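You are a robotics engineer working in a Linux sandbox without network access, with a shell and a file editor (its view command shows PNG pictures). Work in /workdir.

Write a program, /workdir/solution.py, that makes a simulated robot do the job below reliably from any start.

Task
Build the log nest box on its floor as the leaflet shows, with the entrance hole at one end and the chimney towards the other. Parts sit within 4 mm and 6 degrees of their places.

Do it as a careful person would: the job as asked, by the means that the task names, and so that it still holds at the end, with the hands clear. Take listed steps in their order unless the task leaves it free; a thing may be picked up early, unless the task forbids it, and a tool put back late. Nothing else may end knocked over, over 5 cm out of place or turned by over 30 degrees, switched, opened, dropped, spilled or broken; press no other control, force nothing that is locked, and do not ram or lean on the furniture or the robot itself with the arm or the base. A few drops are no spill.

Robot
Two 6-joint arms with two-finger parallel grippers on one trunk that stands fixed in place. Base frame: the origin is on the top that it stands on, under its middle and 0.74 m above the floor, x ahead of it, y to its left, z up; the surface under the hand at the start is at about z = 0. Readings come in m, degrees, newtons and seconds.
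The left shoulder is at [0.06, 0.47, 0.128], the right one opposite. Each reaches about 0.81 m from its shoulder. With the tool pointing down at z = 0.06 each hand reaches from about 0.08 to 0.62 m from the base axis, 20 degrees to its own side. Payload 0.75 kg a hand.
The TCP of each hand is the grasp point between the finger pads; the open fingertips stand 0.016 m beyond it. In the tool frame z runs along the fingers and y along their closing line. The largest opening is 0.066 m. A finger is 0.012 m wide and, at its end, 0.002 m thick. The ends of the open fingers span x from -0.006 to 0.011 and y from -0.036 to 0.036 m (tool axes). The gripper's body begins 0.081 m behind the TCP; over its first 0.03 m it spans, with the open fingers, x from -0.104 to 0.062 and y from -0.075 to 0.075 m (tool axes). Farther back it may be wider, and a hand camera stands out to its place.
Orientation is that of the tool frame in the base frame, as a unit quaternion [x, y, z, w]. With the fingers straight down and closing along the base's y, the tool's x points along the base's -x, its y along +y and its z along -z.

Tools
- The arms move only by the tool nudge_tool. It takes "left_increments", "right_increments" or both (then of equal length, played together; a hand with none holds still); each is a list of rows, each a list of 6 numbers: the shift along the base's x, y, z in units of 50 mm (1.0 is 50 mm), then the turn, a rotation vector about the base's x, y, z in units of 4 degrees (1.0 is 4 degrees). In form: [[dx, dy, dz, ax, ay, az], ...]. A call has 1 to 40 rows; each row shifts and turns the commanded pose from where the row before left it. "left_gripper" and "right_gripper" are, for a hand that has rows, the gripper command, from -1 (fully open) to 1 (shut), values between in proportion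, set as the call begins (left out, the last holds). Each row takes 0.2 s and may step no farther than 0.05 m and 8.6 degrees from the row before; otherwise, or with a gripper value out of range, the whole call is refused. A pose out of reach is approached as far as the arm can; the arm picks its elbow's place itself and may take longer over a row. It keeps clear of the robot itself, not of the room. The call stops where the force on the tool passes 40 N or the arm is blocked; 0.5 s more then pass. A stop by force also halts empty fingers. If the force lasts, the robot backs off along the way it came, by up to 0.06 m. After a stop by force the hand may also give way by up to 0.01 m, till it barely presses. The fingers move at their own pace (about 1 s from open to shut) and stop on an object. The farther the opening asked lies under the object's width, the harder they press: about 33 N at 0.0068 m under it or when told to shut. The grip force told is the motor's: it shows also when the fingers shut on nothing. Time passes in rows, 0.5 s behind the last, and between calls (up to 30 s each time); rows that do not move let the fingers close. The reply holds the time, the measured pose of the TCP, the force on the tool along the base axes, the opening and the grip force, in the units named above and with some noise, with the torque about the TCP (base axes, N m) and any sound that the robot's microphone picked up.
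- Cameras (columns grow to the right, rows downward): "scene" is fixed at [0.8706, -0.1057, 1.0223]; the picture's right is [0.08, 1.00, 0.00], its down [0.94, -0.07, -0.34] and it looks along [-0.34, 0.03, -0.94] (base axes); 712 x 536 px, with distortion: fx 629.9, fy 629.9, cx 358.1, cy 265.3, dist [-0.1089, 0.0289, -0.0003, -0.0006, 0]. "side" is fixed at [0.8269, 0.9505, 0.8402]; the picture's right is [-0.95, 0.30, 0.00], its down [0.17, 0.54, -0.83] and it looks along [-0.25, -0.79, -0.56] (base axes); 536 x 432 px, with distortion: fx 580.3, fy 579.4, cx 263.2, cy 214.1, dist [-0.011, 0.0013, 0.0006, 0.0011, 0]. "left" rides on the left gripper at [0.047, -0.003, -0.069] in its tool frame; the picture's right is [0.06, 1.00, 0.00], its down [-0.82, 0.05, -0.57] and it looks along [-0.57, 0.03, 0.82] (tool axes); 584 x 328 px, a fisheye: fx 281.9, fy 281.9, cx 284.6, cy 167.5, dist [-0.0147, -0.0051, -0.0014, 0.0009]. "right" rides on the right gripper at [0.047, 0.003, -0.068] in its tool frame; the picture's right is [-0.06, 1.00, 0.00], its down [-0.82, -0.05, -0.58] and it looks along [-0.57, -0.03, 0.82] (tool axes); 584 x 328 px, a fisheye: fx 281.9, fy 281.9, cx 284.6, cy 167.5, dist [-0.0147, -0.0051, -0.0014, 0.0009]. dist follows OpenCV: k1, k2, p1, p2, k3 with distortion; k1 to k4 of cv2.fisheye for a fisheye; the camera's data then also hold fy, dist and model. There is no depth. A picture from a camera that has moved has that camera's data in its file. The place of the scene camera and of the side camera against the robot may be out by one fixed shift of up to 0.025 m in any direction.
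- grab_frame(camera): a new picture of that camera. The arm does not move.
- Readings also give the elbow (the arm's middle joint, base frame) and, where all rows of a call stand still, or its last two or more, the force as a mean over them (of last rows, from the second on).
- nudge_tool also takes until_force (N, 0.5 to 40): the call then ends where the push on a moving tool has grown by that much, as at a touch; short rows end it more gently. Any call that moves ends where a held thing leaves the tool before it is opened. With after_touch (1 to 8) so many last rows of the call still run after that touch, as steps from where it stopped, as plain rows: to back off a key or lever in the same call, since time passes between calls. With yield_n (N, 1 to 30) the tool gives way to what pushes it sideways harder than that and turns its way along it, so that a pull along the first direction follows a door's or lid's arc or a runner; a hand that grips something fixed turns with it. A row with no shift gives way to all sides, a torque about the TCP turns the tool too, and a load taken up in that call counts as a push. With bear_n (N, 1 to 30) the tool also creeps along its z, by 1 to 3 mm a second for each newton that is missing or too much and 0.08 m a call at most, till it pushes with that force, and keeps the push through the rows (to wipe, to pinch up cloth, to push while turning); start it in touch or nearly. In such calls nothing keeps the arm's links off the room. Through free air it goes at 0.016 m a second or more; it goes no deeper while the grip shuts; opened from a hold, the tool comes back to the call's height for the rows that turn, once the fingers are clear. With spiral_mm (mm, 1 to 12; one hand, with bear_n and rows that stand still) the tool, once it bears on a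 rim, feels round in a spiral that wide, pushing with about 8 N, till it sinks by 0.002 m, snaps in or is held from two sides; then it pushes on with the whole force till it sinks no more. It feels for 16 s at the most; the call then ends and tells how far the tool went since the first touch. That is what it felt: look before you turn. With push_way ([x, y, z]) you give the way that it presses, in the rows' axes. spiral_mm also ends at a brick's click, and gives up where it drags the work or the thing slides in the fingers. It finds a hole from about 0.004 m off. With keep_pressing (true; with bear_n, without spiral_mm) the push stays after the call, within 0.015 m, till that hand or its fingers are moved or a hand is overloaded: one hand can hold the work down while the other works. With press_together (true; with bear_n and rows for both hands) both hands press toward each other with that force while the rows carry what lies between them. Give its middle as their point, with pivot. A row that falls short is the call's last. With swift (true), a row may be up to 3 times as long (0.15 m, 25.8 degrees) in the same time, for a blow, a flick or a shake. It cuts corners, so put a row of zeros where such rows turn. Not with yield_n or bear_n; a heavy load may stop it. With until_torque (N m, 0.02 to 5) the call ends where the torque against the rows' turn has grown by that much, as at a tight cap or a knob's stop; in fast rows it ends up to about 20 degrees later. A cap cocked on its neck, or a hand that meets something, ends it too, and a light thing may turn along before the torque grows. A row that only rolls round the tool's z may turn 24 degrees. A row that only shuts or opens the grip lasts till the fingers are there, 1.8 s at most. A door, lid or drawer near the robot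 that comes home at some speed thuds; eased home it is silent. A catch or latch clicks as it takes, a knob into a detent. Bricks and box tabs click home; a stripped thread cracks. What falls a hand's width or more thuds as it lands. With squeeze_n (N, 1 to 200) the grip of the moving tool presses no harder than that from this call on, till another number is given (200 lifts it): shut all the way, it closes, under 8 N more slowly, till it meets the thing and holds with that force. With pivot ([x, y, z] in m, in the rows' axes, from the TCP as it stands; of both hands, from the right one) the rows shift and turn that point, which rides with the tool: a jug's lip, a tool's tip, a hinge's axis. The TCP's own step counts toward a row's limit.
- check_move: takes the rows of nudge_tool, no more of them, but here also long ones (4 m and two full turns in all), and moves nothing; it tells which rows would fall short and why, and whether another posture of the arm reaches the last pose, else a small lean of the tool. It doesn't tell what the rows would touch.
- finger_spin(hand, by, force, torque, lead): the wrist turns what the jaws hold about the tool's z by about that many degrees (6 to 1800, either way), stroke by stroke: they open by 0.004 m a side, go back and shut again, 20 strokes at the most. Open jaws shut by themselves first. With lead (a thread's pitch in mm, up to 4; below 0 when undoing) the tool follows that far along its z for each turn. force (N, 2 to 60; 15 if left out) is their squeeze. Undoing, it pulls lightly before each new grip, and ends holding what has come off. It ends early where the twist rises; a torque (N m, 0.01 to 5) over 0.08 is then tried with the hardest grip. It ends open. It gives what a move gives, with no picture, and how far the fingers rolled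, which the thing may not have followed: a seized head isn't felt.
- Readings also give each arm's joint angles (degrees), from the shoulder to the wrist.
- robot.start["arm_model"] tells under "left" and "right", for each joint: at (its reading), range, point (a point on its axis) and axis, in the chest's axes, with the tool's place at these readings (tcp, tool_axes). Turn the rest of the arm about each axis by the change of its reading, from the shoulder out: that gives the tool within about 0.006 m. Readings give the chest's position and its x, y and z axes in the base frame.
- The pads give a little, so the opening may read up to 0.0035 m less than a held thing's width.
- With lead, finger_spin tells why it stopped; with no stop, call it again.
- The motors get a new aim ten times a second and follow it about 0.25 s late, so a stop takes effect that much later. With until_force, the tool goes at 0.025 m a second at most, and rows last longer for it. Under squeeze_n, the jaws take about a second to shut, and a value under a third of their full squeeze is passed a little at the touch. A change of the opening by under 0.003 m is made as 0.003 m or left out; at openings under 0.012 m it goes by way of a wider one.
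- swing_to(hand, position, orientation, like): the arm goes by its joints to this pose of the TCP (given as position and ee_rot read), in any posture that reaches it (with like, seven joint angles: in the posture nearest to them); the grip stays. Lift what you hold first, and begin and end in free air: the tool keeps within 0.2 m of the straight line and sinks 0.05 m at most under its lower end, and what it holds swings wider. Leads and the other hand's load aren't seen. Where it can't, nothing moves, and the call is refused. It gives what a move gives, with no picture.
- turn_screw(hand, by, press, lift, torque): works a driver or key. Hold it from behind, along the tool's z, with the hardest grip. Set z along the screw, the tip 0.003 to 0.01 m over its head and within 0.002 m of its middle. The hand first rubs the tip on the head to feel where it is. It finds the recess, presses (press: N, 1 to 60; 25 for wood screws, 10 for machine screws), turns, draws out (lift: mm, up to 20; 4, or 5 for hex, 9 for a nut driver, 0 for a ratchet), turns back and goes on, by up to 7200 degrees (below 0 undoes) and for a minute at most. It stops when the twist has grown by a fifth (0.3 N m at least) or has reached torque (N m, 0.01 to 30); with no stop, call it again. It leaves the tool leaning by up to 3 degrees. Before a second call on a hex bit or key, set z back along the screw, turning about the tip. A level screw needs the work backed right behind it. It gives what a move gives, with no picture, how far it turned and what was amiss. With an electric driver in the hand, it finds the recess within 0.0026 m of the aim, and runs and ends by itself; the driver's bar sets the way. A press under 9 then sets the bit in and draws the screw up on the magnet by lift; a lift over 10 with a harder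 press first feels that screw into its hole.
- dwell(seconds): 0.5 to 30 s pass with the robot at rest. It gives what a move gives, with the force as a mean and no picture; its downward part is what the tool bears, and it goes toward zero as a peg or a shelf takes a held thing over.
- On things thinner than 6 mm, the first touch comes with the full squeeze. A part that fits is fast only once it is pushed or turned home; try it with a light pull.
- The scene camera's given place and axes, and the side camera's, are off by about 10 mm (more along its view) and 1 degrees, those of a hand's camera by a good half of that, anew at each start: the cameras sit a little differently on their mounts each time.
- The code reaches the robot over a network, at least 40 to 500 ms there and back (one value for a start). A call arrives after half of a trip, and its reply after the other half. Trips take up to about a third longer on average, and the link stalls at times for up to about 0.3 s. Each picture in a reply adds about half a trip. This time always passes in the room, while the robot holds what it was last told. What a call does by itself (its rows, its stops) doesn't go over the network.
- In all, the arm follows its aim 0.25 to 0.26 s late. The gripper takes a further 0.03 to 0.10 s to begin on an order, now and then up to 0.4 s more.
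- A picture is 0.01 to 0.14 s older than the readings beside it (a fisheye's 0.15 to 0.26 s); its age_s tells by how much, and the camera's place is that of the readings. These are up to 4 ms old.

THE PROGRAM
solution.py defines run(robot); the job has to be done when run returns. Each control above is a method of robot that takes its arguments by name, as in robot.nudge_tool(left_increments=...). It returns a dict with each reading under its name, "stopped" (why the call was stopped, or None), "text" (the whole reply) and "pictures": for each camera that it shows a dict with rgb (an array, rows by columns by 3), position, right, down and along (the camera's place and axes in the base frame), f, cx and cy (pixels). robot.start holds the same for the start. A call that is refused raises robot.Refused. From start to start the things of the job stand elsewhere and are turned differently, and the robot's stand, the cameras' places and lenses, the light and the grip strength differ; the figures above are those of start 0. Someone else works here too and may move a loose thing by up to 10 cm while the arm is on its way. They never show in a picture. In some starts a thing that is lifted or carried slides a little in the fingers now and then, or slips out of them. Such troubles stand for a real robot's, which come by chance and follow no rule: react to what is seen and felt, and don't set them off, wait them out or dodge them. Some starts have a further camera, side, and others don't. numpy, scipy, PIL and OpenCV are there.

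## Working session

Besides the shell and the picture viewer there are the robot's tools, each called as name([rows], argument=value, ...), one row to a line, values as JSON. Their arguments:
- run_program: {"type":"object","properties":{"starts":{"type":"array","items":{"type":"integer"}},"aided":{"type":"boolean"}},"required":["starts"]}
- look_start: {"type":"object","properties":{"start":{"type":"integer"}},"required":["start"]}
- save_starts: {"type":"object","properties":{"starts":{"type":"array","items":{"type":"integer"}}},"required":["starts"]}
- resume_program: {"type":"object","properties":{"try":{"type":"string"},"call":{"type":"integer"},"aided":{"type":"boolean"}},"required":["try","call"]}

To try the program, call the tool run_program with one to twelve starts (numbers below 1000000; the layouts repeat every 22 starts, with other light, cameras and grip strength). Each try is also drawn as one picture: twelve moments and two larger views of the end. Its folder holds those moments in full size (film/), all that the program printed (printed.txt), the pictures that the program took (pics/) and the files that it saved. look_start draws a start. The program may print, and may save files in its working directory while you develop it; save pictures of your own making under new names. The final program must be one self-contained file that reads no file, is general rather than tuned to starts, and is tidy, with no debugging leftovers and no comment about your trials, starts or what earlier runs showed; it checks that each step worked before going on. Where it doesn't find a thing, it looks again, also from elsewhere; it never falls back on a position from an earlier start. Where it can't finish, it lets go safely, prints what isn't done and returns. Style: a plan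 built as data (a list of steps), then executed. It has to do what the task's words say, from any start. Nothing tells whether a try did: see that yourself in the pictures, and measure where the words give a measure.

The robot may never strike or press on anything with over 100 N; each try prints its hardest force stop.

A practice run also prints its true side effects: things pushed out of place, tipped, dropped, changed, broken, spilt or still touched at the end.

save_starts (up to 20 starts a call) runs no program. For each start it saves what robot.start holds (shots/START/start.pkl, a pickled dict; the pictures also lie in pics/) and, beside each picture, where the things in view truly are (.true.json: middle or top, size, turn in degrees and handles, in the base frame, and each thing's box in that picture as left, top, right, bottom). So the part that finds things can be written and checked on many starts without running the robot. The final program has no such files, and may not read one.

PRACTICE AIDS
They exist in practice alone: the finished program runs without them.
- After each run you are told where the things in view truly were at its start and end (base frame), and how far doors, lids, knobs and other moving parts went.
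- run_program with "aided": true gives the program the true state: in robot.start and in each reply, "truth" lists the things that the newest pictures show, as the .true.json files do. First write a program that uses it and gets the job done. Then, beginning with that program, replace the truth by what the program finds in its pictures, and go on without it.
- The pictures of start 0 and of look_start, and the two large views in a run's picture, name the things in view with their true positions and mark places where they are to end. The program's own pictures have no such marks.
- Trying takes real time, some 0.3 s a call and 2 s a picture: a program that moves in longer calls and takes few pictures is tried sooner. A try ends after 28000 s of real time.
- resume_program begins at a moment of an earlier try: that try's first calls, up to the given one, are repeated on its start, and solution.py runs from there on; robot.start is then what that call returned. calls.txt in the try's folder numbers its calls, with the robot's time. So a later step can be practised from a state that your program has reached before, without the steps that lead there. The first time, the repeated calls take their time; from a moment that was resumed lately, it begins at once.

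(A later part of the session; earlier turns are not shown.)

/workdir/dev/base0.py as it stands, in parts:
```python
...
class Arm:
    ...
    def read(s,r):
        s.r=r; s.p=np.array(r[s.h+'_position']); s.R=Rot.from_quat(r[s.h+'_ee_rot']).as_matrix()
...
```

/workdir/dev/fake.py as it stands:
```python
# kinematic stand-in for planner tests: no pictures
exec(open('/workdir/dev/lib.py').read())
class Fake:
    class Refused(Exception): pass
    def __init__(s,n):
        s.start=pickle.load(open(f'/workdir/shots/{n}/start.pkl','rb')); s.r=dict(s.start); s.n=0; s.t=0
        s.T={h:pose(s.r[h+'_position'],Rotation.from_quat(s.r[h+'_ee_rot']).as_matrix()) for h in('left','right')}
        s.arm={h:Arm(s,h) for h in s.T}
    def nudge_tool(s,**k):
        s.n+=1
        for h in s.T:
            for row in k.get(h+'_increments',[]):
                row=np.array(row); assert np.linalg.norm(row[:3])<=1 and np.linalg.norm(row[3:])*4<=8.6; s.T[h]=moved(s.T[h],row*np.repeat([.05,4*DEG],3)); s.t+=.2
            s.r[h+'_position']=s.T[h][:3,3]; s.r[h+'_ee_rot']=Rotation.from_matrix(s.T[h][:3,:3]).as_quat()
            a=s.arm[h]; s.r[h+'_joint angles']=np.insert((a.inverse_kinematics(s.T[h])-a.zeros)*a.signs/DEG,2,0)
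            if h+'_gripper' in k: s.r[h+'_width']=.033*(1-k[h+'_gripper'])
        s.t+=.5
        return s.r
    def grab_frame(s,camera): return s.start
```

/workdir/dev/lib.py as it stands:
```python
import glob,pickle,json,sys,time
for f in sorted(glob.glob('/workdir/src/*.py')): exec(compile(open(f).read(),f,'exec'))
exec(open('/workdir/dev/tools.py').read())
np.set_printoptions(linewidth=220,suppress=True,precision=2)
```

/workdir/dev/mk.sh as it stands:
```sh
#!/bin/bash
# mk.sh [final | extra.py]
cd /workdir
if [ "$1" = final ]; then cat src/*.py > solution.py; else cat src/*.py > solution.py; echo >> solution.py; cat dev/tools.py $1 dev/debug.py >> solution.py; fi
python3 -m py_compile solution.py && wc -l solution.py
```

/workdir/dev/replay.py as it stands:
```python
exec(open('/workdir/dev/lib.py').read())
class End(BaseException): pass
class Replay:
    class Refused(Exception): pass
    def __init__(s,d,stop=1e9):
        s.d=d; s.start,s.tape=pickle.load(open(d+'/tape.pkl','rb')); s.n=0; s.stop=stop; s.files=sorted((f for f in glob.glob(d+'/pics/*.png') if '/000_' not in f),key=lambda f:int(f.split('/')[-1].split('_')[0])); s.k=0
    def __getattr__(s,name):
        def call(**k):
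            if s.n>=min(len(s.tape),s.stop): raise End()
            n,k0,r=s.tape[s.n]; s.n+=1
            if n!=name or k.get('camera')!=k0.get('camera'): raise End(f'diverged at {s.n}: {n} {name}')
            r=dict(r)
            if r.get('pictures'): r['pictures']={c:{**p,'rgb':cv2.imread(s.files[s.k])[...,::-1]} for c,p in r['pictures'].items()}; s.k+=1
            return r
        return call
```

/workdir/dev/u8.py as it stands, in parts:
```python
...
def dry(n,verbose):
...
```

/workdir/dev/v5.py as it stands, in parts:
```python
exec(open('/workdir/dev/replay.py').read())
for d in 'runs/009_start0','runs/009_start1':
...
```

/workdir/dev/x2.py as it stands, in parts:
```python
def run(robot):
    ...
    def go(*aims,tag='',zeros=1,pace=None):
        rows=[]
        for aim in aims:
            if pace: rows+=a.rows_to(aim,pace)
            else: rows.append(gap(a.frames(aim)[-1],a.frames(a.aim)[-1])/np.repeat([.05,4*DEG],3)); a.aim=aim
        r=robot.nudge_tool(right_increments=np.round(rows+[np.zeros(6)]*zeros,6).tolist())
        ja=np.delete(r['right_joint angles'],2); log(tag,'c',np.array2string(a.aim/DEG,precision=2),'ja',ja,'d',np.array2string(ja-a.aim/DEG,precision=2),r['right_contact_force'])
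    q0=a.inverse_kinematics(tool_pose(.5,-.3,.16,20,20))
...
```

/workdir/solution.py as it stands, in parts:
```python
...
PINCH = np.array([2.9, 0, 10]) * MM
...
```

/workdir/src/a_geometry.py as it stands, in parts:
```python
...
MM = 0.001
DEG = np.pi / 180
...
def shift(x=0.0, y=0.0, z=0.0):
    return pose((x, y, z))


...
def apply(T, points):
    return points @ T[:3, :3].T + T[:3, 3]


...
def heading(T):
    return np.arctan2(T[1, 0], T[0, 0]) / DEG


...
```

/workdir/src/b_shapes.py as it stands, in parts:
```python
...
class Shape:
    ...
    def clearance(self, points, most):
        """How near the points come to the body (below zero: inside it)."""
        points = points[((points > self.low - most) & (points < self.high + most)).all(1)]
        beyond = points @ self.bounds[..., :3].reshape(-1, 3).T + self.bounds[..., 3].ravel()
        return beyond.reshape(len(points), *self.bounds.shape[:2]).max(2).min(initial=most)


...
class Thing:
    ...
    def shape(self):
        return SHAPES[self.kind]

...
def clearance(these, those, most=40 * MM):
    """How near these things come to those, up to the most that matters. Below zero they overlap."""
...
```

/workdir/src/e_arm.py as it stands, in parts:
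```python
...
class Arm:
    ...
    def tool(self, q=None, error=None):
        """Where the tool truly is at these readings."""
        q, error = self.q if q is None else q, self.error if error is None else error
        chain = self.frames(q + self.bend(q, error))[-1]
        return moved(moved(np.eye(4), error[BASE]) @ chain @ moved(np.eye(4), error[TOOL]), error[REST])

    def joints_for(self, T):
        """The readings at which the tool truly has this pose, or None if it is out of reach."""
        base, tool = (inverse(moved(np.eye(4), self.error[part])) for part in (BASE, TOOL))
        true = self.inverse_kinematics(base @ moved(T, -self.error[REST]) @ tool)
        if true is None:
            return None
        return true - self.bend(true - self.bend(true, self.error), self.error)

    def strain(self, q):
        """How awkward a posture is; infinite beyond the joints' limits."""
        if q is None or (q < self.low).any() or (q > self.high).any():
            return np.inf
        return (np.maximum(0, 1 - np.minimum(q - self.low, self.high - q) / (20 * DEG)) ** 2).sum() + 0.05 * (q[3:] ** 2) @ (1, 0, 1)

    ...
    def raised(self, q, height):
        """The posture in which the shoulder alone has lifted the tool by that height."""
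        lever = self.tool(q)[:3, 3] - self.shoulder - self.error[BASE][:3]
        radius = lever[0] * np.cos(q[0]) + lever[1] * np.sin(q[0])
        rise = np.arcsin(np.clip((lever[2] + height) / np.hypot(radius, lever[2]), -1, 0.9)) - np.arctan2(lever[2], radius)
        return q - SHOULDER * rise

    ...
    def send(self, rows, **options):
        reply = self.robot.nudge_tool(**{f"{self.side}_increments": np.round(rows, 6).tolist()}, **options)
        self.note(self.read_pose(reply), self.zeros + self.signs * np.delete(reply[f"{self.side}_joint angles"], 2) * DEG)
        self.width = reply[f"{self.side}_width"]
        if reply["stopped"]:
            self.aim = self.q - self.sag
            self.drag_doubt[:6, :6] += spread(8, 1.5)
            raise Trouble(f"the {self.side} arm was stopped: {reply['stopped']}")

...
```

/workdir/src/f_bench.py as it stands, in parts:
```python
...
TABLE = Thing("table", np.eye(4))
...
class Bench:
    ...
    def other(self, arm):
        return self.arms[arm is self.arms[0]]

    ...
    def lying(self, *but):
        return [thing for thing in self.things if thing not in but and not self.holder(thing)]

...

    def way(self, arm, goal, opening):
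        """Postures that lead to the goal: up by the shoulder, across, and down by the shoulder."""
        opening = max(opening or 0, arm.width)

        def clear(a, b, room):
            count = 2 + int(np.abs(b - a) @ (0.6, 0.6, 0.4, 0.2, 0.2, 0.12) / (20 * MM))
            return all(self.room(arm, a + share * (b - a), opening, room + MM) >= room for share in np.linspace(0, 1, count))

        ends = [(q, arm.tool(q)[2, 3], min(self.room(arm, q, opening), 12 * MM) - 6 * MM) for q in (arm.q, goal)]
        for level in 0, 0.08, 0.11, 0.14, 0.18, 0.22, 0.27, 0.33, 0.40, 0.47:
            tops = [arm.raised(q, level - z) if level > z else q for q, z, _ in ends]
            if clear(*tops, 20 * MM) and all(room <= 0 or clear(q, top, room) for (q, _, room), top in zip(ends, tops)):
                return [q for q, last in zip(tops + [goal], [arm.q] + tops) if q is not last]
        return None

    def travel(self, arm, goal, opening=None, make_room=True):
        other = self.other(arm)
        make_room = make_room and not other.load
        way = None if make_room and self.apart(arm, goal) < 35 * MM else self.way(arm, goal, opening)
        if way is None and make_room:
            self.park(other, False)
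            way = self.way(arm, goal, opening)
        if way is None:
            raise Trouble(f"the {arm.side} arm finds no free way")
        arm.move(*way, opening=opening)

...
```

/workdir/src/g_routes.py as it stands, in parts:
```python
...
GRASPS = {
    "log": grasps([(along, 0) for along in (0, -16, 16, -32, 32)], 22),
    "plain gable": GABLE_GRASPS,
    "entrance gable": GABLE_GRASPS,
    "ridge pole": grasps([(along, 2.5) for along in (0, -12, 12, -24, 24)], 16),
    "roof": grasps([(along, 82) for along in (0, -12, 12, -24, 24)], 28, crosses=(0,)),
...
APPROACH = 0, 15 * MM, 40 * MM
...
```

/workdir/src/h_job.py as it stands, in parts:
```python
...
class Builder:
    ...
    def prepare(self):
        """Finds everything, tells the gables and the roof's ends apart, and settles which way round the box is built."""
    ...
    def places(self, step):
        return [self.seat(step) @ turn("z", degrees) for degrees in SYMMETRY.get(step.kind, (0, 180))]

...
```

```bash
cd /workdir; cat > dev/v6.py <<'E'
import sys; n=sys.argv[1]; sys.argv=sys.argv[:1]
exec(open('/workdir/dev/u8.py').read())
_w=Bench.way
def why(b,arm,q,op):
    body=arm.body(q,op)+([Thing(arm.load.kind,arm.tool(q)@arm.grip)] if arm.load else []); o=b.other(arm)
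    L=sorted((clearance([p],[t]),p.kind,t.kind) for p in body for t in b.lying()+[TABLE]+o.body()+[o.load]*bool(o.load)); return [(round(c*1e3),x,y) for c,x,y in L[:2]]
def way(b,arm,goal,op):
    w=_w(b,arm,goal,op)
    if w is None:
        print('NOWAY',arm.side,arm.q/DEG,goal/DEG,'other',b.other(arm).q/DEG)
        for level in (0,.14,.22,.33,.4,.47):
            tops=[arm.raised(q,max(0,level-arm.tool(q)[2,3])) for q in (arm.q,goal)]
            print(level,[why(b,arm,tops[0]+s*(tops[1]-tops[0]),op)[0] for s in np.linspace(0,1,7)])
    return w
Bench.way=way
B=dry(int(n),True)
E
python3 dev/v6.py 0 | tail -9 | cut -c1-260
```

```text
NOWAY left [-33.81  30.46  87.85 -68.85  51.23 101.76] [-52.77  24.09  71.2  -41.93  43.92  58.93] other [ 49.81  22.8   69.84  13.4   72.29 137.42]
0 [(40, 'finger', 'board'), (38, 'other finger', 'log'), (13, 'other finger', 'log'), (-5, 'other finger', 'log'), (-5, 'other finger', 'log'), (11, 'other finger', 'log'), (19, 'finger', 'palm')]
0.14 [(40, 'finger', 'board'), (38, 'other finger', 'log'), (13, 'other finger', 'log'), (-5, 'other finger', 'log'), (-5, 'other finger', 'log'), (11, 'other finger', 'log'), (19, 'finger', 'palm')]
0.22 [(38, 'other finger', 'log'), (23, 'other finger', 'log'), (10, 'other finger', 'log'), (7, 'other finger', 'log'), (15, 'other finger', 'log'), (21, 'other finger', 'log'), (19, 'finger', 'palm')]
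0.33 [(40, 'finger', 'board'), (40, 'finger', 'board'), (40, 'finger', 'board'), (40, 'finger', 'board'), (40, 'finger', 'board'), (40, 'finger', 'palm'), (26, 'finger', 'palm')]
0.4 [(40, 'finger', 'board'), (40, 'finger', 'board'), (40, 'finger', 'board'), (40, 'finger', 'board'), (40, 'finger', 'board'), (40, 'finger', 'board'), (40, 'finger', 'board')]
0.47 [(40, 'finger', 'board'), (40, 'finger', 'board'), (40, 'finger', 'board'), (40, 'finger', 'board'), (40, 'finger', 'board'), (40, 'finger', 'board'), (40, 'finger', 'board')]
TROUBLE 5 the left arm finds no free way ['Rlog(572,-321) o16 l-20 c0 w46', 'Llog(330,-60) o-16 l50 c0 w46'] bench.travel(arm, arm.raised(arm.joints_for(thing.T @ grasp.T), 55 * MM), opening)
0 takes 2 cpu 20 sim 230
```

```bash
cd /workdir; python3 - <<'E'
s=open('src/f_bench.py').read()
a=s.index('    def way(self'); b=s.index('    def travel(self')
s=s[:a]+'''    def way(self, arm, goal, opening):
        """Postures that lead to the goal: up by the shoulder, across and down, if need be after backing out along the fingers."""
        opening = max(opening or 0, arm.width)

        def clear(a, b, room):
            count = 2 + int(np.abs(b - a) @ (0.6, 0.6, 0.4, 0.2, 0.2, 0.12) / (20 * MM))
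            return room <= 0 or all(self.room(arm, q, opening, room + MM) >= room for q in np.linspace(a, b, count))

        def exits(q):
            room, back = min(self.room(arm, q, opening), 12 * MM) - 6 * MM, arm.joints_for(arm.tool(q) @ shift(z=-80 * MM))
            return [(q, room)] + ([(back, max(room, 6 * MM))] if arm.strain(back) < np.inf and clear(q, back, room) else [])

        for ends in itertools.product(exits(arm.q), exits(goal)):
            for level in 0, 0.08, 0.11, 0.14, 0.18, 0.22, 0.27, 0.33, 0.40, 0.47:
                tops = [arm.raised(q, level - arm.tool(q)[2, 3]) if level > arm.tool(q)[2, 3] else q for q, _ in ends]
                if clear(*tops, 20 * MM) and all(clear(q, top, room) for (q, room), top in zip(ends, tops)):
                    way = [arm.q, ends[0][0], *tops, ends[1][0], goal]
                    return [q for last, q in zip(way, way[1:]) if q is not last]
        return None

'''+s[b:]
open('src/f_bench.py','w').write(s)
E
cat > dev/v7.py <<'E'
import sys; n=sys.argv[1]; K=int(sys.argv[2]); sys.argv=sys.argv[:1]
exec(open('/workdir/dev/u8.py').read())
def why(b,arm,q,op,thing):
    L=sorted((clearance([p],[t]),p.kind,t.kind) for h in APPROACH for p in arm.body(arm.raised(q,h),op) for t in b.lying(thing)+[TABLE] if not(t.kind=='board' and 'fing' in p.kind)); return [(round(c*1e3),x,y) for c,x,y in L[:1]]
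_f=Builder.fetch
def fetch(s,step):
    if len(s.done)==K:
        b=s.bench; pl=s.places(step); print('place',pl[0][:3,3])
        for arm in b.arms:
            seen=0
            for g in GRASPS[step.kind]:
                if not np.allclose(g.T,g.squared): continue
                for p in pl:
                    q=arm.joints_for(p@g.T); st=arm.strain(q)
                    pp=apply(g.T,PINCH); z=g.T[:3,2]
                    if st<2 and p is pl[0] and abs(pp[0])<.02: print(arm.side,'o%d l%d'%(pp[0]*1e3,round(np.arctan2(z[0],-z[2])/DEG)),'cost %.1f strain %.1f'%(g.cost,st),np.round(q/DEG),why(b,arm,q,.032,None))
        raise SystemExit
    return _f(s,step)
Builder.fetch=fetch
B=dry(int(n),True)
E
python3 dev/v7.py 0 8 | tail -n +8
```

```text
place [ 0.44 -0.01  0.08]
left o0 l-60 cost 1.2 strain 0.2 [-68.  55.  60.  68.  60.  77.] [(3, 'finger', 'log')]
left o0 l-50 cost 0.8 strain 0.2 [-66.  54.  55.  54.  60.  90.] [(8, 'finger', 'log')]
left o0 l-40 cost 0.5 strain 0.2 [-63.  55.  49.  40.  63. 102.] [(8, 'finger', 'log')]
left o0 l-30 cost 0.3 strain 0.2 [-61.  57.  39.  28.  70. 113.] [(9, 'other finger', 'log')]
left o0 l-20 cost 0.1 strain 0.8 [-58.  63.  26.  17.  81. 121.] [(9, 'other finger', 'log')]
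left o0 l-20 cost 0.1 strain 1.0 [-57.  64.  23.  17.  82. -58.] [(9, 'finger', 'log')]
left o0 l-30 cost 0.3 strain 0.1 [-60.  58.  38.  27.  71. -66.] [(8, 'other finger', 'log')]
left o0 l-40 cost 0.5 strain 0.1 [-63.  55.  47.  40.  63. -77.] [(7, 'other finger', 'log')]
left o0 l-50 cost 0.8 strain 0.2 [-65.  54.  54.  54.  60. -89.] [(8, 'other finger', 'log')]
left o0 l-60 cost 1.2 strain 0.2 [ -68.   54.   59.   68.   60. -102.] [(9, 'finger', 'log')]
left o-16 l-60 cost 1.5 strain 0.2 [-66.  56.  57.  68.  59.  79.] [(6, 'other finger', 'log')]
left o-16 l-50 cost 1.1 strain 0.2 [-64.  55.  52.  53.  59.  92.] [(8, 'finger', 'log')]
left o-16 l-40 cost 0.8 strain 0.2 [-62.  56.  45.  39.  63. 105.] [(8, 'finger', 'log')]
left o-16 l-30 cost 0.6 strain 0.3 [-59.  60.  35.  27.  71. 115.] [(9, 'other finger', 'log')]
left o-16 l-30 cost 0.6 strain 0.3 [-59.  61.  33.  27.  72. -64.] [(9, 'finger', 'log')]
left o-16 l-40 cost 0.8 strain 0.1 [-61.  57.  44.  39.  64. -74.] [(8, 'other finger', 'log')]
left o-16 l-50 cost 1.1 strain 0.2 [-64.  55.  51.  53.  59. -87.] [(8, 'other finger', 'log')]
left o-16 l-60 cost 1.5 strain 0.2 [ -66.   56.   57.   68.   59. -100.] [(4, 'palm', 'log')]
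left o16 l-60 cost 1.5 strain 0.2 [-70.  54.  62.  68.  61.  76.] [(0, 'other finger', 'log')]
left o16 l-50 cost 1.1 strain 0.2 [-67.  52.  58.  55.  60.  88.] [(5, 'other finger', 'log')]
left o16 l-40 cost 0.8 strain 0.2 [-65.  53.  52.  41.  63. 100.] [(9, 'other finger', 'log')]
left o16 l-30 cost 0.6 strain 0.2 [-62.  55.  43.  28.  69. 111.] [(9, 'other finger', 'log')]
left o16 l-20 cost 0.4 strain 0.4 [-59.  60.  32.  17.  78. 119.] [(9, 'other finger', 'log')]
left o16 l-20 cost 0.4 strain 0.4 [-59.  61.  30.  17.  79. -60.] [(9, 'finger', 'log')]
left o16 l-30 cost 0.6 strain 0.1 [-62.  56.  42.  28.  70. -69.] [(9, 'finger', 'log')]
left o16 l-40 cost 0.8 strain 0.1 [-64.  53.  50.  40.  63. -79.] [(9, 'finger', 'log')]
left o16 l-50 cost 1.1 strain 0.2 [-67.  52.  57.  54.  60. -91.] [(9, 'other finger', 'log')]
left o16 l-60 cost 1.5 strain 0.2 [ -69.   53.   61.   68.   61. -103.] [(6, 'other finger', 'log')]
right o0 l-60 cost 1.2 strain 0.2 [ 67.  50.  69. -71.  57. -73.] [(-16, 'upper arm', 'leaflet')]
right o0 l-50 cost 0.8 strain 0.2 [ 65.  49.  65. -56.  56. -87.] [(-12, 'upper arm', 'leaflet')]
right o0 l-40 cost 0.5 strain 0.2 [  62.   49.   59.  -42.   59. -100.] [(-13, 'upper arm', 'leaflet')]
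right o0 l-30 cost 0.3 strain 0.2 [  59.   51.   51.  -28.   64. -112.] [(-8, 'upper arm', 'leaflet')]
right o0 l-20 cost 0.1 strain 0.2 [  56.   55.   41.  -17.   74. -120.] [(-1, 'upper arm', 'leaflet')]
right o0 l-10 cost 0.0 strain 0.8 [  53.   62.   26.   -8.   86. -127.] [(-13, 'upper arm', 'leaflet')]
right o0 l-10 cost 0.0 strain 0.9 [53. 63. 23. -8. 88. 53.] [(-12, 'upper arm', 'leaflet')]
right o0 l-20 cost 0.1 strain 0.1 [ 56.  56.  39. -17.  74.  59.] [(0, 'upper arm', 'leaflet')]
right o0 l-30 cost 0.3 strain 0.1 [ 59.  51.  50. -28.  65.  68.] [(-7, 'upper arm', 'leaflet')]
right o0 l-40 cost 0.5 strain 0.1 [ 62.  49.  58. -41.  59.  79.] [(-14, 'upper arm', 'leaflet')]
right o0 l-50 cost 0.8 strain 0.2 [ 64.  49.  64. -56.  56.  92.] [(-12, 'upper arm', 'leaflet')]
right o0 l-60 cost 1.2 strain 0.2 [ 66.  50.  68. -71.  57. 106.] [(-15, 'upper arm', 'leaflet')]
right o-16 l-60 cost 1.5 strain 0.2 [ 65.  51.  67. -71.  56. -75.] [(-19, 'upper arm', 'leaflet')]
right o-16 l-50 cost 1.1 strain 0.2 [ 63.  50.  62. -56.  55. -89.] [(-17, 'upper arm', 'leaflet')]
right o-16 l-40 cost 0.8 strain 0.2 [  60.   51.   56.  -41.   59. -102.] [(-11, 'upper arm', 'leaflet')]
right o-16 l-30 cost 0.6 strain 0.2 [  58.   53.   47.  -28.   65. -114.] [(-4, 'upper arm', 'leaflet')]
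right o-16 l-20 cost 0.4 strain 0.3 [  55.   58.   36.  -17.   75. -123.] [(-3, 'upper arm', 'leaflet')]
right o-16 l-20 cost 0.4 strain 0.2 [ 54.  59.  33. -17.  76.  57.] [(-6, 'upper arm', 'leaflet')]
right o-16 l-30 cost 0.6 strain 0.1 [ 57.  54.  46. -27.  66.  65.] [(-3, 'upper arm', 'leaflet')]
right o-16 l-40 cost 0.8 strain 0.1 [ 60.  51.  55. -40.  59.  77.] [(-10, 'upper arm', 'leaflet')]
right o-16 l-50 cost 1.1 strain 0.2 [ 63.  50.  61. -55.  56.  90.] [(-16, 'upper arm', 'leaflet')]
right o-16 l-60 cost 1.5 strain 0.2 [ 65.  51.  66. -70.  56. 104.] [(-19, 'upper arm', 'leaflet')]
right o16 l-60 cost 1.5 strain 0.2 [ 68.  49.  71. -71.  58. -71.] [(-12, 'upper arm', 'leaflet')]
right o16 l-50 cost 1.1 strain 0.2 [ 66.  47.  67. -57.  57. -84.] [(-8, 'upper arm', 'leaflet')]
right o16 l-40 cost 0.8 strain 0.2 [ 64.  48.  61. -42.  59. -98.] [(-8, 'upper arm', 'leaflet')]
right o16 l-30 cost 0.6 strain 0.2 [  61.   49.   54.  -29.   64. -109.] [(-12, 'upper arm', 'leaflet')]
right o16 l-20 cost 0.4 strain 0.2 [  58.   53.   45.  -18.   72. -118.] [(-4, 'upper arm', 'leaflet')]
right o16 l-10 cost 0.3 strain 0.4 [  55.   58.   33.   -8.   83. -125.] [(-4, 'upper arm', 'leaflet')]
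right o16 l-10 cost 0.3 strain 0.3 [54. 59. 31. -8. 84. 54.] [(-8, 'upper arm', 'leaflet')]
right o16 l-20 cost 0.4 strain 0.1 [ 57.  53.  43. -17.  73.  61.] [(-3, 'upper arm', 'leaflet')]
right o16 l-30 cost 0.6 strain 0.1 [ 60.  50.  53. -29.  64.  70.] [(-10, 'upper arm', 'leaflet')]
right o16 l-40 cost 0.8 strain 0.1 [ 63.  48.  60. -42.  59.  81.] [(-9, 'upper arm', 'leaflet')]
right o16 l-50 cost 1.1 strain 0.2 [ 66.  47.  66. -56.  57.  94.] [(-8, 'upper arm', 'leaflet')]
right o16 l-60 cost 1.5 strain 0.3 [ 68.  48.  70. -71.  58. 107.] [(-11, 'upper arm', 'leaflet')]
```

```bash
cd /workdir; dev/mk.sh; time python3 dev/u8.py 0 | tail -12
```

```text
1723 solution.py
2 True ['Rlog(585,-70) o0 l40 c0 w46'] 1.3s 25 66
3 True ['Rlog(572,-215) o0 l-10 c0 w46'] 0.7s 35 84
3 True ['Rlog(640,-70) o-32 l51 c-8 w46', 'Llog(334,66) o16 l-30 c0 w46'] 3.0s 55 142
4 True ['Rlog(455,-295) o0 l20 c0 w39'] 1.0s 66 162
4 True ['Rlog(403,-295) o0 l-10 c0 w39'] 1.3s 77 192
5 True ['Rlog(572,-268) o0 l0 c0 w46'] 0.6s 87 209
5 True ['Rlog(572,-321) o16 l-20 c0 w46', 'Llog(330,-60) o-16 l50 c0 w46'] 4.5s 107 261
6 True ['Rlog(572,-374) o0 l-20 c0 w46'] 1.3s 118 283
6 True ['Rlog(527,-429) o0 l-10 c0 w46'] 1.6s 129 307
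7 True ['Rlog(572,-480) o0 l0 c0 w46'] 0.9s 139 324
TROUBLE 7 no log can be reached [] thing = self.fetch(step)
0 takes 0 cpu 24 sim 324
real	0m24.720s
user	0m30.252s
sys	0m0.112s
```

run_program(starts=[0,5], aided=true)

```text
start 0: the program ran to its end; ended at 155 s after 63 calls; force stops 0; side effects: nest log10 is still touched; picture: runs/011_start0/film.png
truly, at the start (base frame, m): nest box floor middle [0.44, -0.07, 0.027], turned 90.0 degrees; notched log middle [0.572, -0.215, 0.024], turned 180.0 degrees; notched log middle [0.572, -0.268, 0.024], turned 180.0 degrees; notched log middle [0.572, -0.321, 0.024], turned 180.0 degrees; notched log middle [0.572, -0.374, 0.024], turned 180.0 degrees; notched log middle [0.527, -0.429, 0.024], turned -177.0 degrees; notched log middle [0.572, -0.48, 0.024], turned 180.0 degrees; notched log middle [0.455, -0.295, 0.024], turned 90.0 degrees; notched log middle [0.403, -0.295, 0.024], turned 90.0 degrees; notched log middle [0.64, -0.07, 0.024], turned 90.0 degrees; notched log middle [0.585, -0.07, 0.024], turned 90.0 degrees; notched log middle [0.64, 0.13, 0.024], turned 90.0 degrees; notched log middle [0.43, 0.067, 0.024], turned 180.0 degrees; entrance gable middle [0.585, 0.13, 0.05], turned 90.0 degrees; plain gable middle [0.343, -0.354, 0.05], turned 84.0 degrees; ridge pole middle [0.43, 0.122, 0.02], turned 90.0 degrees
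truly, at the end (base frame, m): nest box floor middle [0.44, -0.07, 0.027], turned 90.0 degrees; notched log middle [0.572, -0.215, 0.024], turned -180.0 degrees; notched log middle [0.572, -0.268, 0.024], turned -180.0 degrees; notched log middle [0.572, -0.321, 0.024], turned -180.0 degrees; notched log middle [0.572, -0.374, 0.024], turned -180.0 degrees; notched log middle [0.527, -0.429, 0.024], turned -177.0 degrees; notched log middle [0.572, -0.48, 0.024], turned -180.0 degrees; notched log middle [0.455, -0.295, 0.024], turned 90.0 degrees; notched log middle [0.403, -0.295, 0.024], turned 90.0 degrees; notched log middle [0.64, -0.07, 0.024], turned 90.0 degrees; notched log middle [0.586, -0.069, 0.059], turned 91.0 degrees; notched log middle [0.64, 0.13, 0.024], turned 90.0 degrees; notched log middle [0.496, -0.07, 0.042], turned 90.0 degrees; entrance gable middle [0.585, 0.13, 0.05], turned 90.0 degrees; plain gable middle [0.343, -0.354, 0.05], turned 84.0 degrees; ridge pole middle [0.43, 0.122, 0.02], turned 90.0 degrees
n run
    try: _run(SPY)
         ~~~~^^^^^
  File "solution.py", line 1613, in run
    if not builder.carry_out(step):
           ~~~~~~~~~~~~~~~~~^^^^^^
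  File "solution.py", line 1712, in carry_out
    ok = _carry(self, step); log('=== END', ok, 'cpu %.0f' % (time.process_time() - t))
  File "solution.py", line 1585, in carry_out
    self.deliver(step, thing)
    ~~~~~~~~~~~~^^^^^^^^^^^^^
  File "solution.py", line 1688, in g
    log('>', name, *[getattr(x, 'side', None) or getattr(x, 'kind', None) or (x if isinstance(x, str) else '') for x in a]); return f(self, *a, **k)
                                                                                                                                    ~^^^^^^^^^^^^^^^
  File "solution.py", line 1577, in deliver
    raise Trouble(f"there is no room to put the {thing.kind} down")
<run_path>.Trouble: there is no room to put the log down

start 5: the program ran to its end; ended at 89 s after 23 calls; force stops 0; side effects: none; picture: runs/011_start5/film.png
truly, at the start (base frame, m): nest box floor middle [0.44, -0.07, 0.027], turned 90.0 degrees; notched log middle [0.572, -0.215, 0.024], turned 180.0 degrees; notched log middle [0.572, -0.268, 0.024], turned 180.0 degrees; notched log middle [0.572, -0.321, 0.024], turned 180.0 degrees; notched log middle [0.572, -0.374, 0.024], turned 180.0 degrees; notched log middle [0.506, -0.424, 0.024], turned -180.0 degrees; notched log middle [0.572, -0.48, 0.024], turned 180.0 degrees; notched log middle [0.455, -0.295, 0.024], turned 90.0 degrees; notched log middle [0.403, -0.295, 0.024], turned 90.0 degrees; notched log middle [0.64, -0.07, 0.024], turned 90.0 degrees; notched log middle [0.585, -0.07, 0.024], turned 90.0 degrees; notched log middle [0.64, 0.13, 0.024], turned 90.0 degrees; notched log middle [0.441, 0.065, 0.024], turned 174.0 degrees; entrance gable middle [0.558, 0.153, 0.05], turned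 -85.0 degrees; plain gable middle [0.35, -0.295, 0.05], turned 90.0 degrees; ridge pole middle [0.43, 0.122, 0.02], turned 90.0 degrees
truly, at the end (base frame, m): nest box floor middle [0.44, -0.07, 0.027], turned 90.0 degrees; notched log middle [0.572, -0.215, 0.024], turned 180.0 degrees; notched log middle [0.572, -0.268, 0.024], turned 180.0 degrees; notched log middle [0.572, -0.321, 0.024], turned 180.0 degrees; notched log middle [0.572, -0.374, 0.024], turned 180.0 degrees; notched log middle [0.506, -0.424, 0.024], turned -180.0 degrees; notched log middle [0.572, -0.48, 0.024], turned 180.0 degrees; notched log middle [0.455, -0.295, 0.024], turned 90.0 degrees; notched log middle [0.403, -0.295, 0.024], turned 90.0 degrees; notched log middle [0.64, -0.07, 0.024], turned 90.0 degrees; notched log middle [0.585, -0.07, 0.024], turned 90.0 degrees; notched log middle [0.64, 0.13, 0.024], turned 90.0 degrees; notched log middle [0.441, 0.065, 0.024], turned 174.0 degrees; entrance gable middle [0.558, 0.153, 0.05], turned -85.0 degrees; plain gable middle [0.35, -0.295, 0.05], turned 90.0 degrees; ridge pole middle [0.43, 0.122, 0.02], turned 90.0 degrees
                                                                                             ~^^^^^^^^^^^^^^^
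  File "solution.py", line 1096, in calibrate
    self.travel(arm, q, opening * MM)
    ~~~~~~~~~~~^^^^^^^^^^^^^^^^^^^^^^
  File "solution.py", line 1155, in travel
    arm.move(*way, opening=opening)
    ~~~~~~~~^^^^^^^^^^^^^^^^^^^^^^^
  File "solution.py", line 1681, in move
    q0 = self.q; _move(self, *goals, **k)
                 ~~~~~^^^^^^^^^^^^^^^^^^^
  File "solution.py", line 869, in move
    self.send(rows[first:first + 40], **options)
    ~~~~~~~~~^^^^^^^^^^^^^^^^^^^^^^^^^^^^^^^^^^^
  File "solution.py", line 849, in send
    raise Trouble(f"the {self.side} arm was stopped: {reply['stopped']}")
<run_path>.Trouble: the right arm was stopped: stopped in row 13 (right hand): the arm was blocked (upper arm on something outside); the commanded pose is now the measured one
```

```bash
cd /workdir; sed -n '/=== STEP/,/Traceback/p' runs/011_start0/log.txt | cut -c1-230; echo; sed -n '1,/Traceback/p' runs/011_start5/log.txt | tail -12| cut -c1-400
```

```text
[26 87s] === STEP 2 log [-56.   0.  30.]
[26 87s] > glance
[27 87s] > fetch log
[27 87s] > take left log  
[28 96s]   move l 2 [-105.    43.    -1.9   68.5  -40.1 -113. ] err [ 0.27 -0.05 -0.22 -0.84 -0.52  0.45]
[29 96s] look  l 421/582 d[ 0.5 -1.2 -1.1  0.   0.2  0.1] MOVED roof [ 0.9  7.1  0.  -0.   0.   0.1] 0.2s
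[30 98s]   move l 1 [-0.5  3.3  0.   0.6  1.  -0.4] err [-0.01  0.04  0.03 -0.14 -0.28 -0.41]
[31 98s] look  l 435/624 d[-0.4 -0.2  0.1  0.   0.   0. ] 0.2s
[32 100s]   move l 1 [ 0.   0.   0.   0.7  0.3 -0. ] err [-0.02  0.04 -0.01 -0.54 -0.12  0.12]
[33 102s]   move l 2 [ 0.   3.   0.   0.6  0.2 -0.2] err [ 0.03  0.14  0.03 -0.06  0.17 -0.23]
[35 105s]   move l 1 [ 0.  -5.6  0.   0.   0.   0. ] err [-0.03  0.64  0.01  0.08 -0.15 -0.09]
[36 105s] look  l 206/262 d[-0.1  0.1 -0.3 -0.   0.1  0. ] load 23/35 g[ 0.1 -0.1  0.   0.5 -0.2  0.1] 0.2s
[36 105s] > deliver log log
[36 105s] > set_in left log 
[36 105s] > watch left  
[37 110s]   move r 1 [ 54.1  66.  -50.4  58.8   5.8  73. ] err [ 0.02  0.3  -0.1  -0.47 -0.2  -0.02]
[38 120s]   move l 4 [  24.2   22.1  -43.7 -116.4   -0.5  184.9] err [-0.21  0.55 -0.25  1.01  0.76 -0.33]
[40 120s] look  l 176/210 d[-0.1 -0.6 -0.3  0.2  0.2 -0.2] load 100/114 g[ 0.4  0.1  0.3 -0.1  0.3  0. ] r 549/611 d[-0.4 -0.6  0.2  0.1 -0.   0.1] 0.4s
[41 122s]   move l 1 [ 0.   1.4  0.   0.6 -0.9 -1. ] err [-0.02 -0.13  0.3  -0.2  -0.14  0.89]
[43 122s] look  l 161/213 d[ 0.2 -0.2 -0.2 -0.1  0.  -0.1] load 94/108 g[-0.   0.  -0.1 -0.1 -0.1  0. ] r 551/607 d[ 0.1  0.  -0.   0.   0.   0. ] 0.5s
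[43 122s] > lower left 
[44 125s]   move l 2 [ 0.   1.2  0.   0.  -0.1 -0.7] err [ 0.04 -0.4   0.53 -0.12 -0.2   0.16]
[45 125s] look  l 170/217 d[ 0.1 -0.  -0.1 -0.1  0.1 -0.1] load 18/34 g[ 0.5 -0.   0.4  0.4  0.2 -0.5] MOVED log [-4.   1.5  0.  -0.  -0.   2.3] 0.8s
[45 125s] LOWER log [-1.1 -0.6 12.7 -1.1 -1.3 13.4] -> [ 0.9 -0.2 -1.2  0.9  0.3  0.9] seen [ 0.7 -0.3 -1.9  0.6  0.2  0.3]
[47 125s] look  l 152/211 d[ 0.1  0.2 -0.1 -0.1  0.  -0.1] load 76/96 g[-0.1 -0.5 -0.2  0.3 -0.2  0.2] r 527/590 d[-0.2 -0.1 -0.   0.   0.   0.1] MOVED log [ 3.5 -1.5  0.   0.   0.  -2.1] 0.5s
[47 125s] > let_go left 
[49 131s]   move l 1 [ 0.  -4.7  0.   0.   0.   0. ] err [-0.02  0.35  0.31  0.06  0.11  0.17]
[51 131s] look  l 532/611 d[ 0.1  0.2 -0.   0.  -0.1  0.2] r 569/615 d[-0.   0.  -0.1  0.   0.  -0. ] 0.4s
[51 131s] === END True cpu 7
[52 131s]    truth floor [0. 0. 0.] 0 est err [0. 0. 0. 0. 0. 0.]
[52 131s]    truth log [-56.   0.  30.] 0 est err [-0.3 -0.5 -0.3 -0.3 -0.7  0.2]
[52 131s] === STEP 2 log [56. -0. 30.]
[52 131s] > glance
[53 131s] > lose chimney
[53 131s] > fetch log
[53 131s] > take right log  
[53 131s] > park left 
[54 139s]   move l 1 [ 81.4 -64.2  44.6  45.9  40.5 -70.1] err [ 0.03 -1.03 -0.15  0.14  0.19  0.24]
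[55 145s]   move r 2 [  14.1    2.1   -5.   -23.   -32.  -152.1] err [ 0.08 -0.39 -0.05 -0.66 -0.04  0.27]
[56 145s] look  r 402/491 d[-0.   0.4 -0.4  0.2 -0.2  0. ] POOR roof 12/35 0.3s
[57 147s]   move r 1 [0.  2.8 0.  0.1 0.1 0.2] err [ 0.03  0.23  0.1  -0.03  0.15  0.15]
[58 147s] look  r 354/434 d[-0.1 -0.1  0.3  0.  -0.   0. ] 0.2s
[59 150s]   move r 2 [ 0.   2.   0.   0.2 -0.5 -0.2] err [ 0.03 -0.04  0.32 -0.09 -0.19 -0.22]
[60 152s]   move r 2 [ 0.  -0.1  0.   0.1 -0.1  0.1] err [-0.04  0.12  0.3   0.13 -0.21  0.46]
[62 155s]   move r 1 [ 0.  -4.5  0.   0.   0.   0. ] err [ 0.02  1.47 -0.16 -0.11  0.62 -0.05]
[63 155s] look  r 297/359 d[-0.1 -0.1 -0.1  0.1 -0.1 -0. ] load 139/152 g[-3.   0.   0.3 -0.3 -0.4 -0.4] 0.3s
[63 155s] > deliver log log
[63 155s] Traceback (most recent call last):

[19 75s]   move r 1 [-71.9   8.   18.3  63.   18.2  66.4] err [ 0.29 -0.06  0.25 -0.16 -0.42 -0.1 ]
[21 84s]   move r 1 [  80.5   28.2  -39.6 -108.6   11.1 -133.2] err [ 0.02  0.24  0.13  0.29 -0.52  0.66]
[23 89s] STOPPED stopped in row 13 (right hand): the arm was blocked (upper arm on something outside); the commanded pose is now the measured one time: 89.2
left_position: [0.2961, 0.6684, 0.281]
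left_ee_rot: [-0.344, 0.935, 0.027, 0.083]
left_contact_force: [1.1, 1.5, 0.4]
left_wrist_torque: [-0.09, 0.07, -0.05]
left_width: 0.0437
left_grip_force: 0.0
left_joint angles: [-40.3, -15.5, 0.0, 96.9, 0.4, 88.7, 0.0]
left_elbow: [0.0429, 0.4551, 0
[23 89s] Traceback (most recent call last):
```

View /workdir/runs/011_start5/film.png

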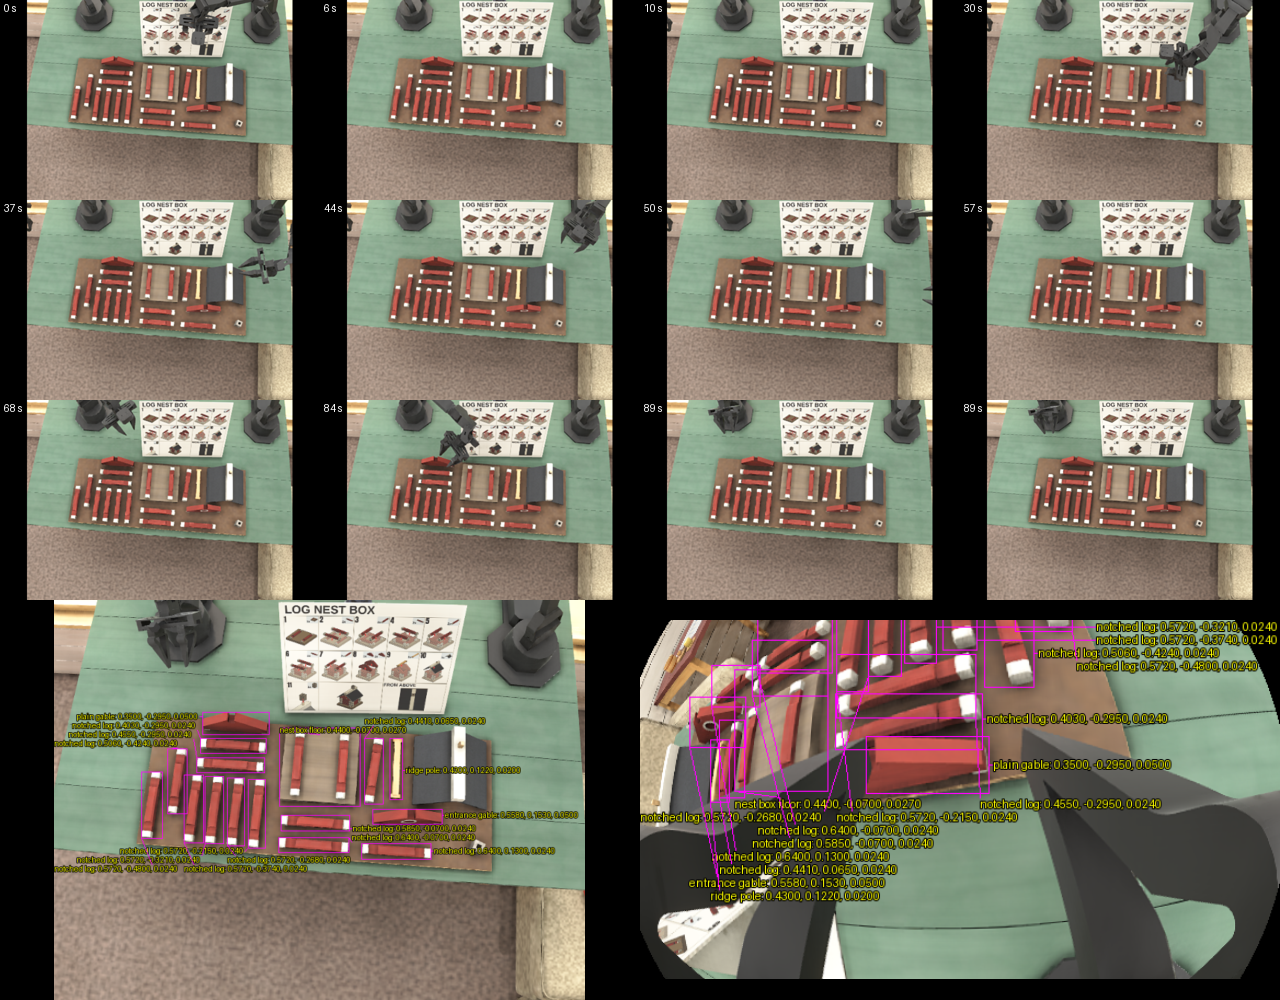

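```bash
cd /workdir; python3 - <<'E'
exec(open('/workdir/dev/replay.py').read())
r=Replay('runs/011_start5')
for n,k,rep in r.tape:
    if n=='nudge_tool' and 'right_increments' in k: print(len(k['right_increments']),rep['right_joint angles'],rep['right_position'],rep['right_elbow'],rep['right_contact_force'])
print({c:p['position'] for c,p in r.start['pictures'].items()})
r=Replay('runs/011_start0')
B=Builder(r)
try:
    B.prepare(); print([(t.kind,t.T[:3,3],heading(t.T)) for t in B.bench.things if t.kind in('leaflet','roof','chimney','board')])
except BaseException as e: print(repr(e))
E
ls runs/011_start5/film runs/011_start0/ov; grep -n "look" runs/011_start0/log.txt | head -12 | cut -c1-250
```

```text
14 [-40.4, -15.4, 0.0, 97.1, 0.3, 88.2, -0.6] [0.2965, -0.6701, 0.2796] [0.0429, -0.456, 0.433] [3.6, -5.2, 3.2]
15 [12.8, 18.3, 0.0, 72.2, 32.8, 91.6, 87.0] [0.469, -0.2662, 0.2232] [0.207, -0.437, 0.3939] [-9.1, -1.8, -3.4]
20 [46.8, -19.8, 0.0, 108.7, 0.6, 64.4, -0.9] [0.2945, -0.2179, 0.2582] [0.029, -0.5031, 0.4303] [5.4, 3.5, 2.6]
25 [-24.9, -11.8, 0.0, 127.2, 63.4, 82.2, 65.3] [0.3652, -0.4163, 0.2136] [0.0568, -0.4689, 0.4339] [2.2, -1.1, 1.2]
35 [55.7, 16.6, 0.0, 87.8, -44.9, 92.8, -67.2] [0.3955, -0.228, 0.1894] [0.1401, -0.3521, 0.399] [-1.9, -2.1, -0.8]
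14 [24.0, -58.7, 0.0, 147.9, -14.3, 44.2, -145.4] [0.2742, -0.4121, 0.2056] [-0.146, -0.5619, 0.335] [-0.6, -1.0, -3.2]
{'scene': array([ 0.79, -0.04,  1.19]), 'right': array([ 0.23, -0.76,  0.29]), 'left': array([0.23, 0.07, 0.34]), 'side': array([0.92, 0.58, 0.75])}
[('board', array([ 0.47, -0.05, -0.  ]), np.float64(179.93375442213085)), ('roof', array([0.4 , 0.28, 0.01]), np.float64(-179.63970767101145)), ('leaflet', array([ 0.25, -0.09,  0.  ]), np.float64(1.8100962773886609)), ('chimney', array([0.52, 0.29, 0.03]), np.float64(-61.10730121301531))]
runs/011_start0/ov:
0014_00.jpg
0014_01.jpg
0014_02.jpg
0014_03.jpg
0014_04.jpg
0025_05.jpg
0025_06.jpg
0025_07.jpg
0025_08.jpg
0025_09.jpg
0029_10.jpg
0031_11.jpg
0036_12.jpg
0040_13.jpg
0043_14.jpg
0045_15.jpg
0047_16.jpg
0051_17.jpg
0056_18.jpg
0058_19.jpg
0063_20.jpg

runs/011_start5/film:
00_0s.png
01_6s.png
02_10s.png
03_30s.png
04_37s.png
05_44s.png
06_50s.png
07_57s.png
08_68s.png
09_84s.png
10_89s.png
11_89s.png
9:[14 48s] look  l 549/610 d[-29.2  23.5   7.3  -3.3  -1.4  -1.4] 0.6s
10:[14 48s] look  l 496/547 d[-0.4 -3.9 -0.1  1.1  0.3 -0.6] 0.5s
11:[14 48s] look  l 479/516 d[-1.  -1.   1.9 -0.  -0.4  0.2] 0.1s
12:[14 48s] look  l 522/560 d[ 1.2 -0.6  0.4  0.3  0.5 -0.1] 0.2s
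13:[14 48s] look  l 468/491 d[-0.5  0.2 -1.  -0.1 -0.   0. ] 0.1s
22:[25 81s] look  r 523/637 d[-26.2  17.7   7.4   0.6   5.4  -3.2] 0.7s
23:[25 81s] look  r 502/589 d[-1.  -2.   0.7  2.   0.5 -1.2] 0.6s
24:[25 81s] look  r 504/575 d[-0.9  0.2 -1.   0.1 -0.1  0.3] 0.5s
25:[25 81s] look  r 601/676 d[ 1.8  0.1  0.3  0.  -0.  -0.4] 0.2s
26:[25 81s] look  r 438/511 d[-1.   0.5 -0.5 -0.2  0.1  0. ] 0.2s
34:[29 96s] look  l 421/582 d[ 0.5 -1.2 -1.1  0.   0.2  0.1] MOVED roof [ 0.9  7.1  0.  -0.   0.   0.1] 0.2s
36:[31 98s] look  l 435/624 d[-0.4 -0.2  0.1  0.   0.   0. ] 0.2s
```

View /workdir/start0/pics/000_side.png

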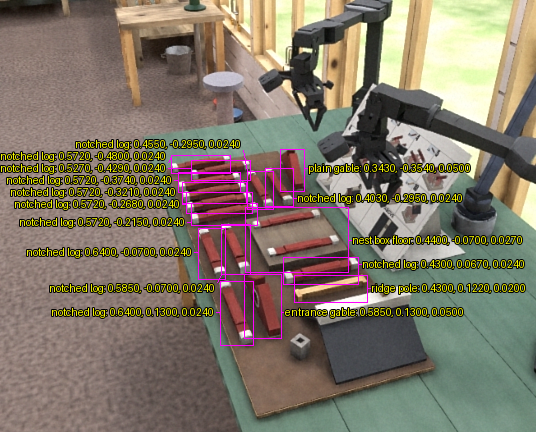

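```bash
cd /workdir; cat > dev/ov.py <<'E'
import sys,glob,cv2,numpy as np
d=sys.argv[1]; ims=[]
for n in sys.argv[2:]:
    f=sorted(glob.glob(f'{d}/ov/{int(n):04d}_*'))[-1]; im=cv2.imread(f)
    for k in range(0,im.shape[1],584):
        t=im[:,k:k+584].copy(); cv2.putText(t,n,(5,20),0,.7,(0,255,255),2); ims.append(t)
while len(ims)%3: ims.append(ims[0]*0)
cv2.imwrite('v/a.png',np.vstack([np.hstack(ims[i:i+3]) for i in range(0,len(ims),3)]))
E
python3 dev/ov.py runs/011_start0 29 36 43 45 56
```

```text
(no output)
```

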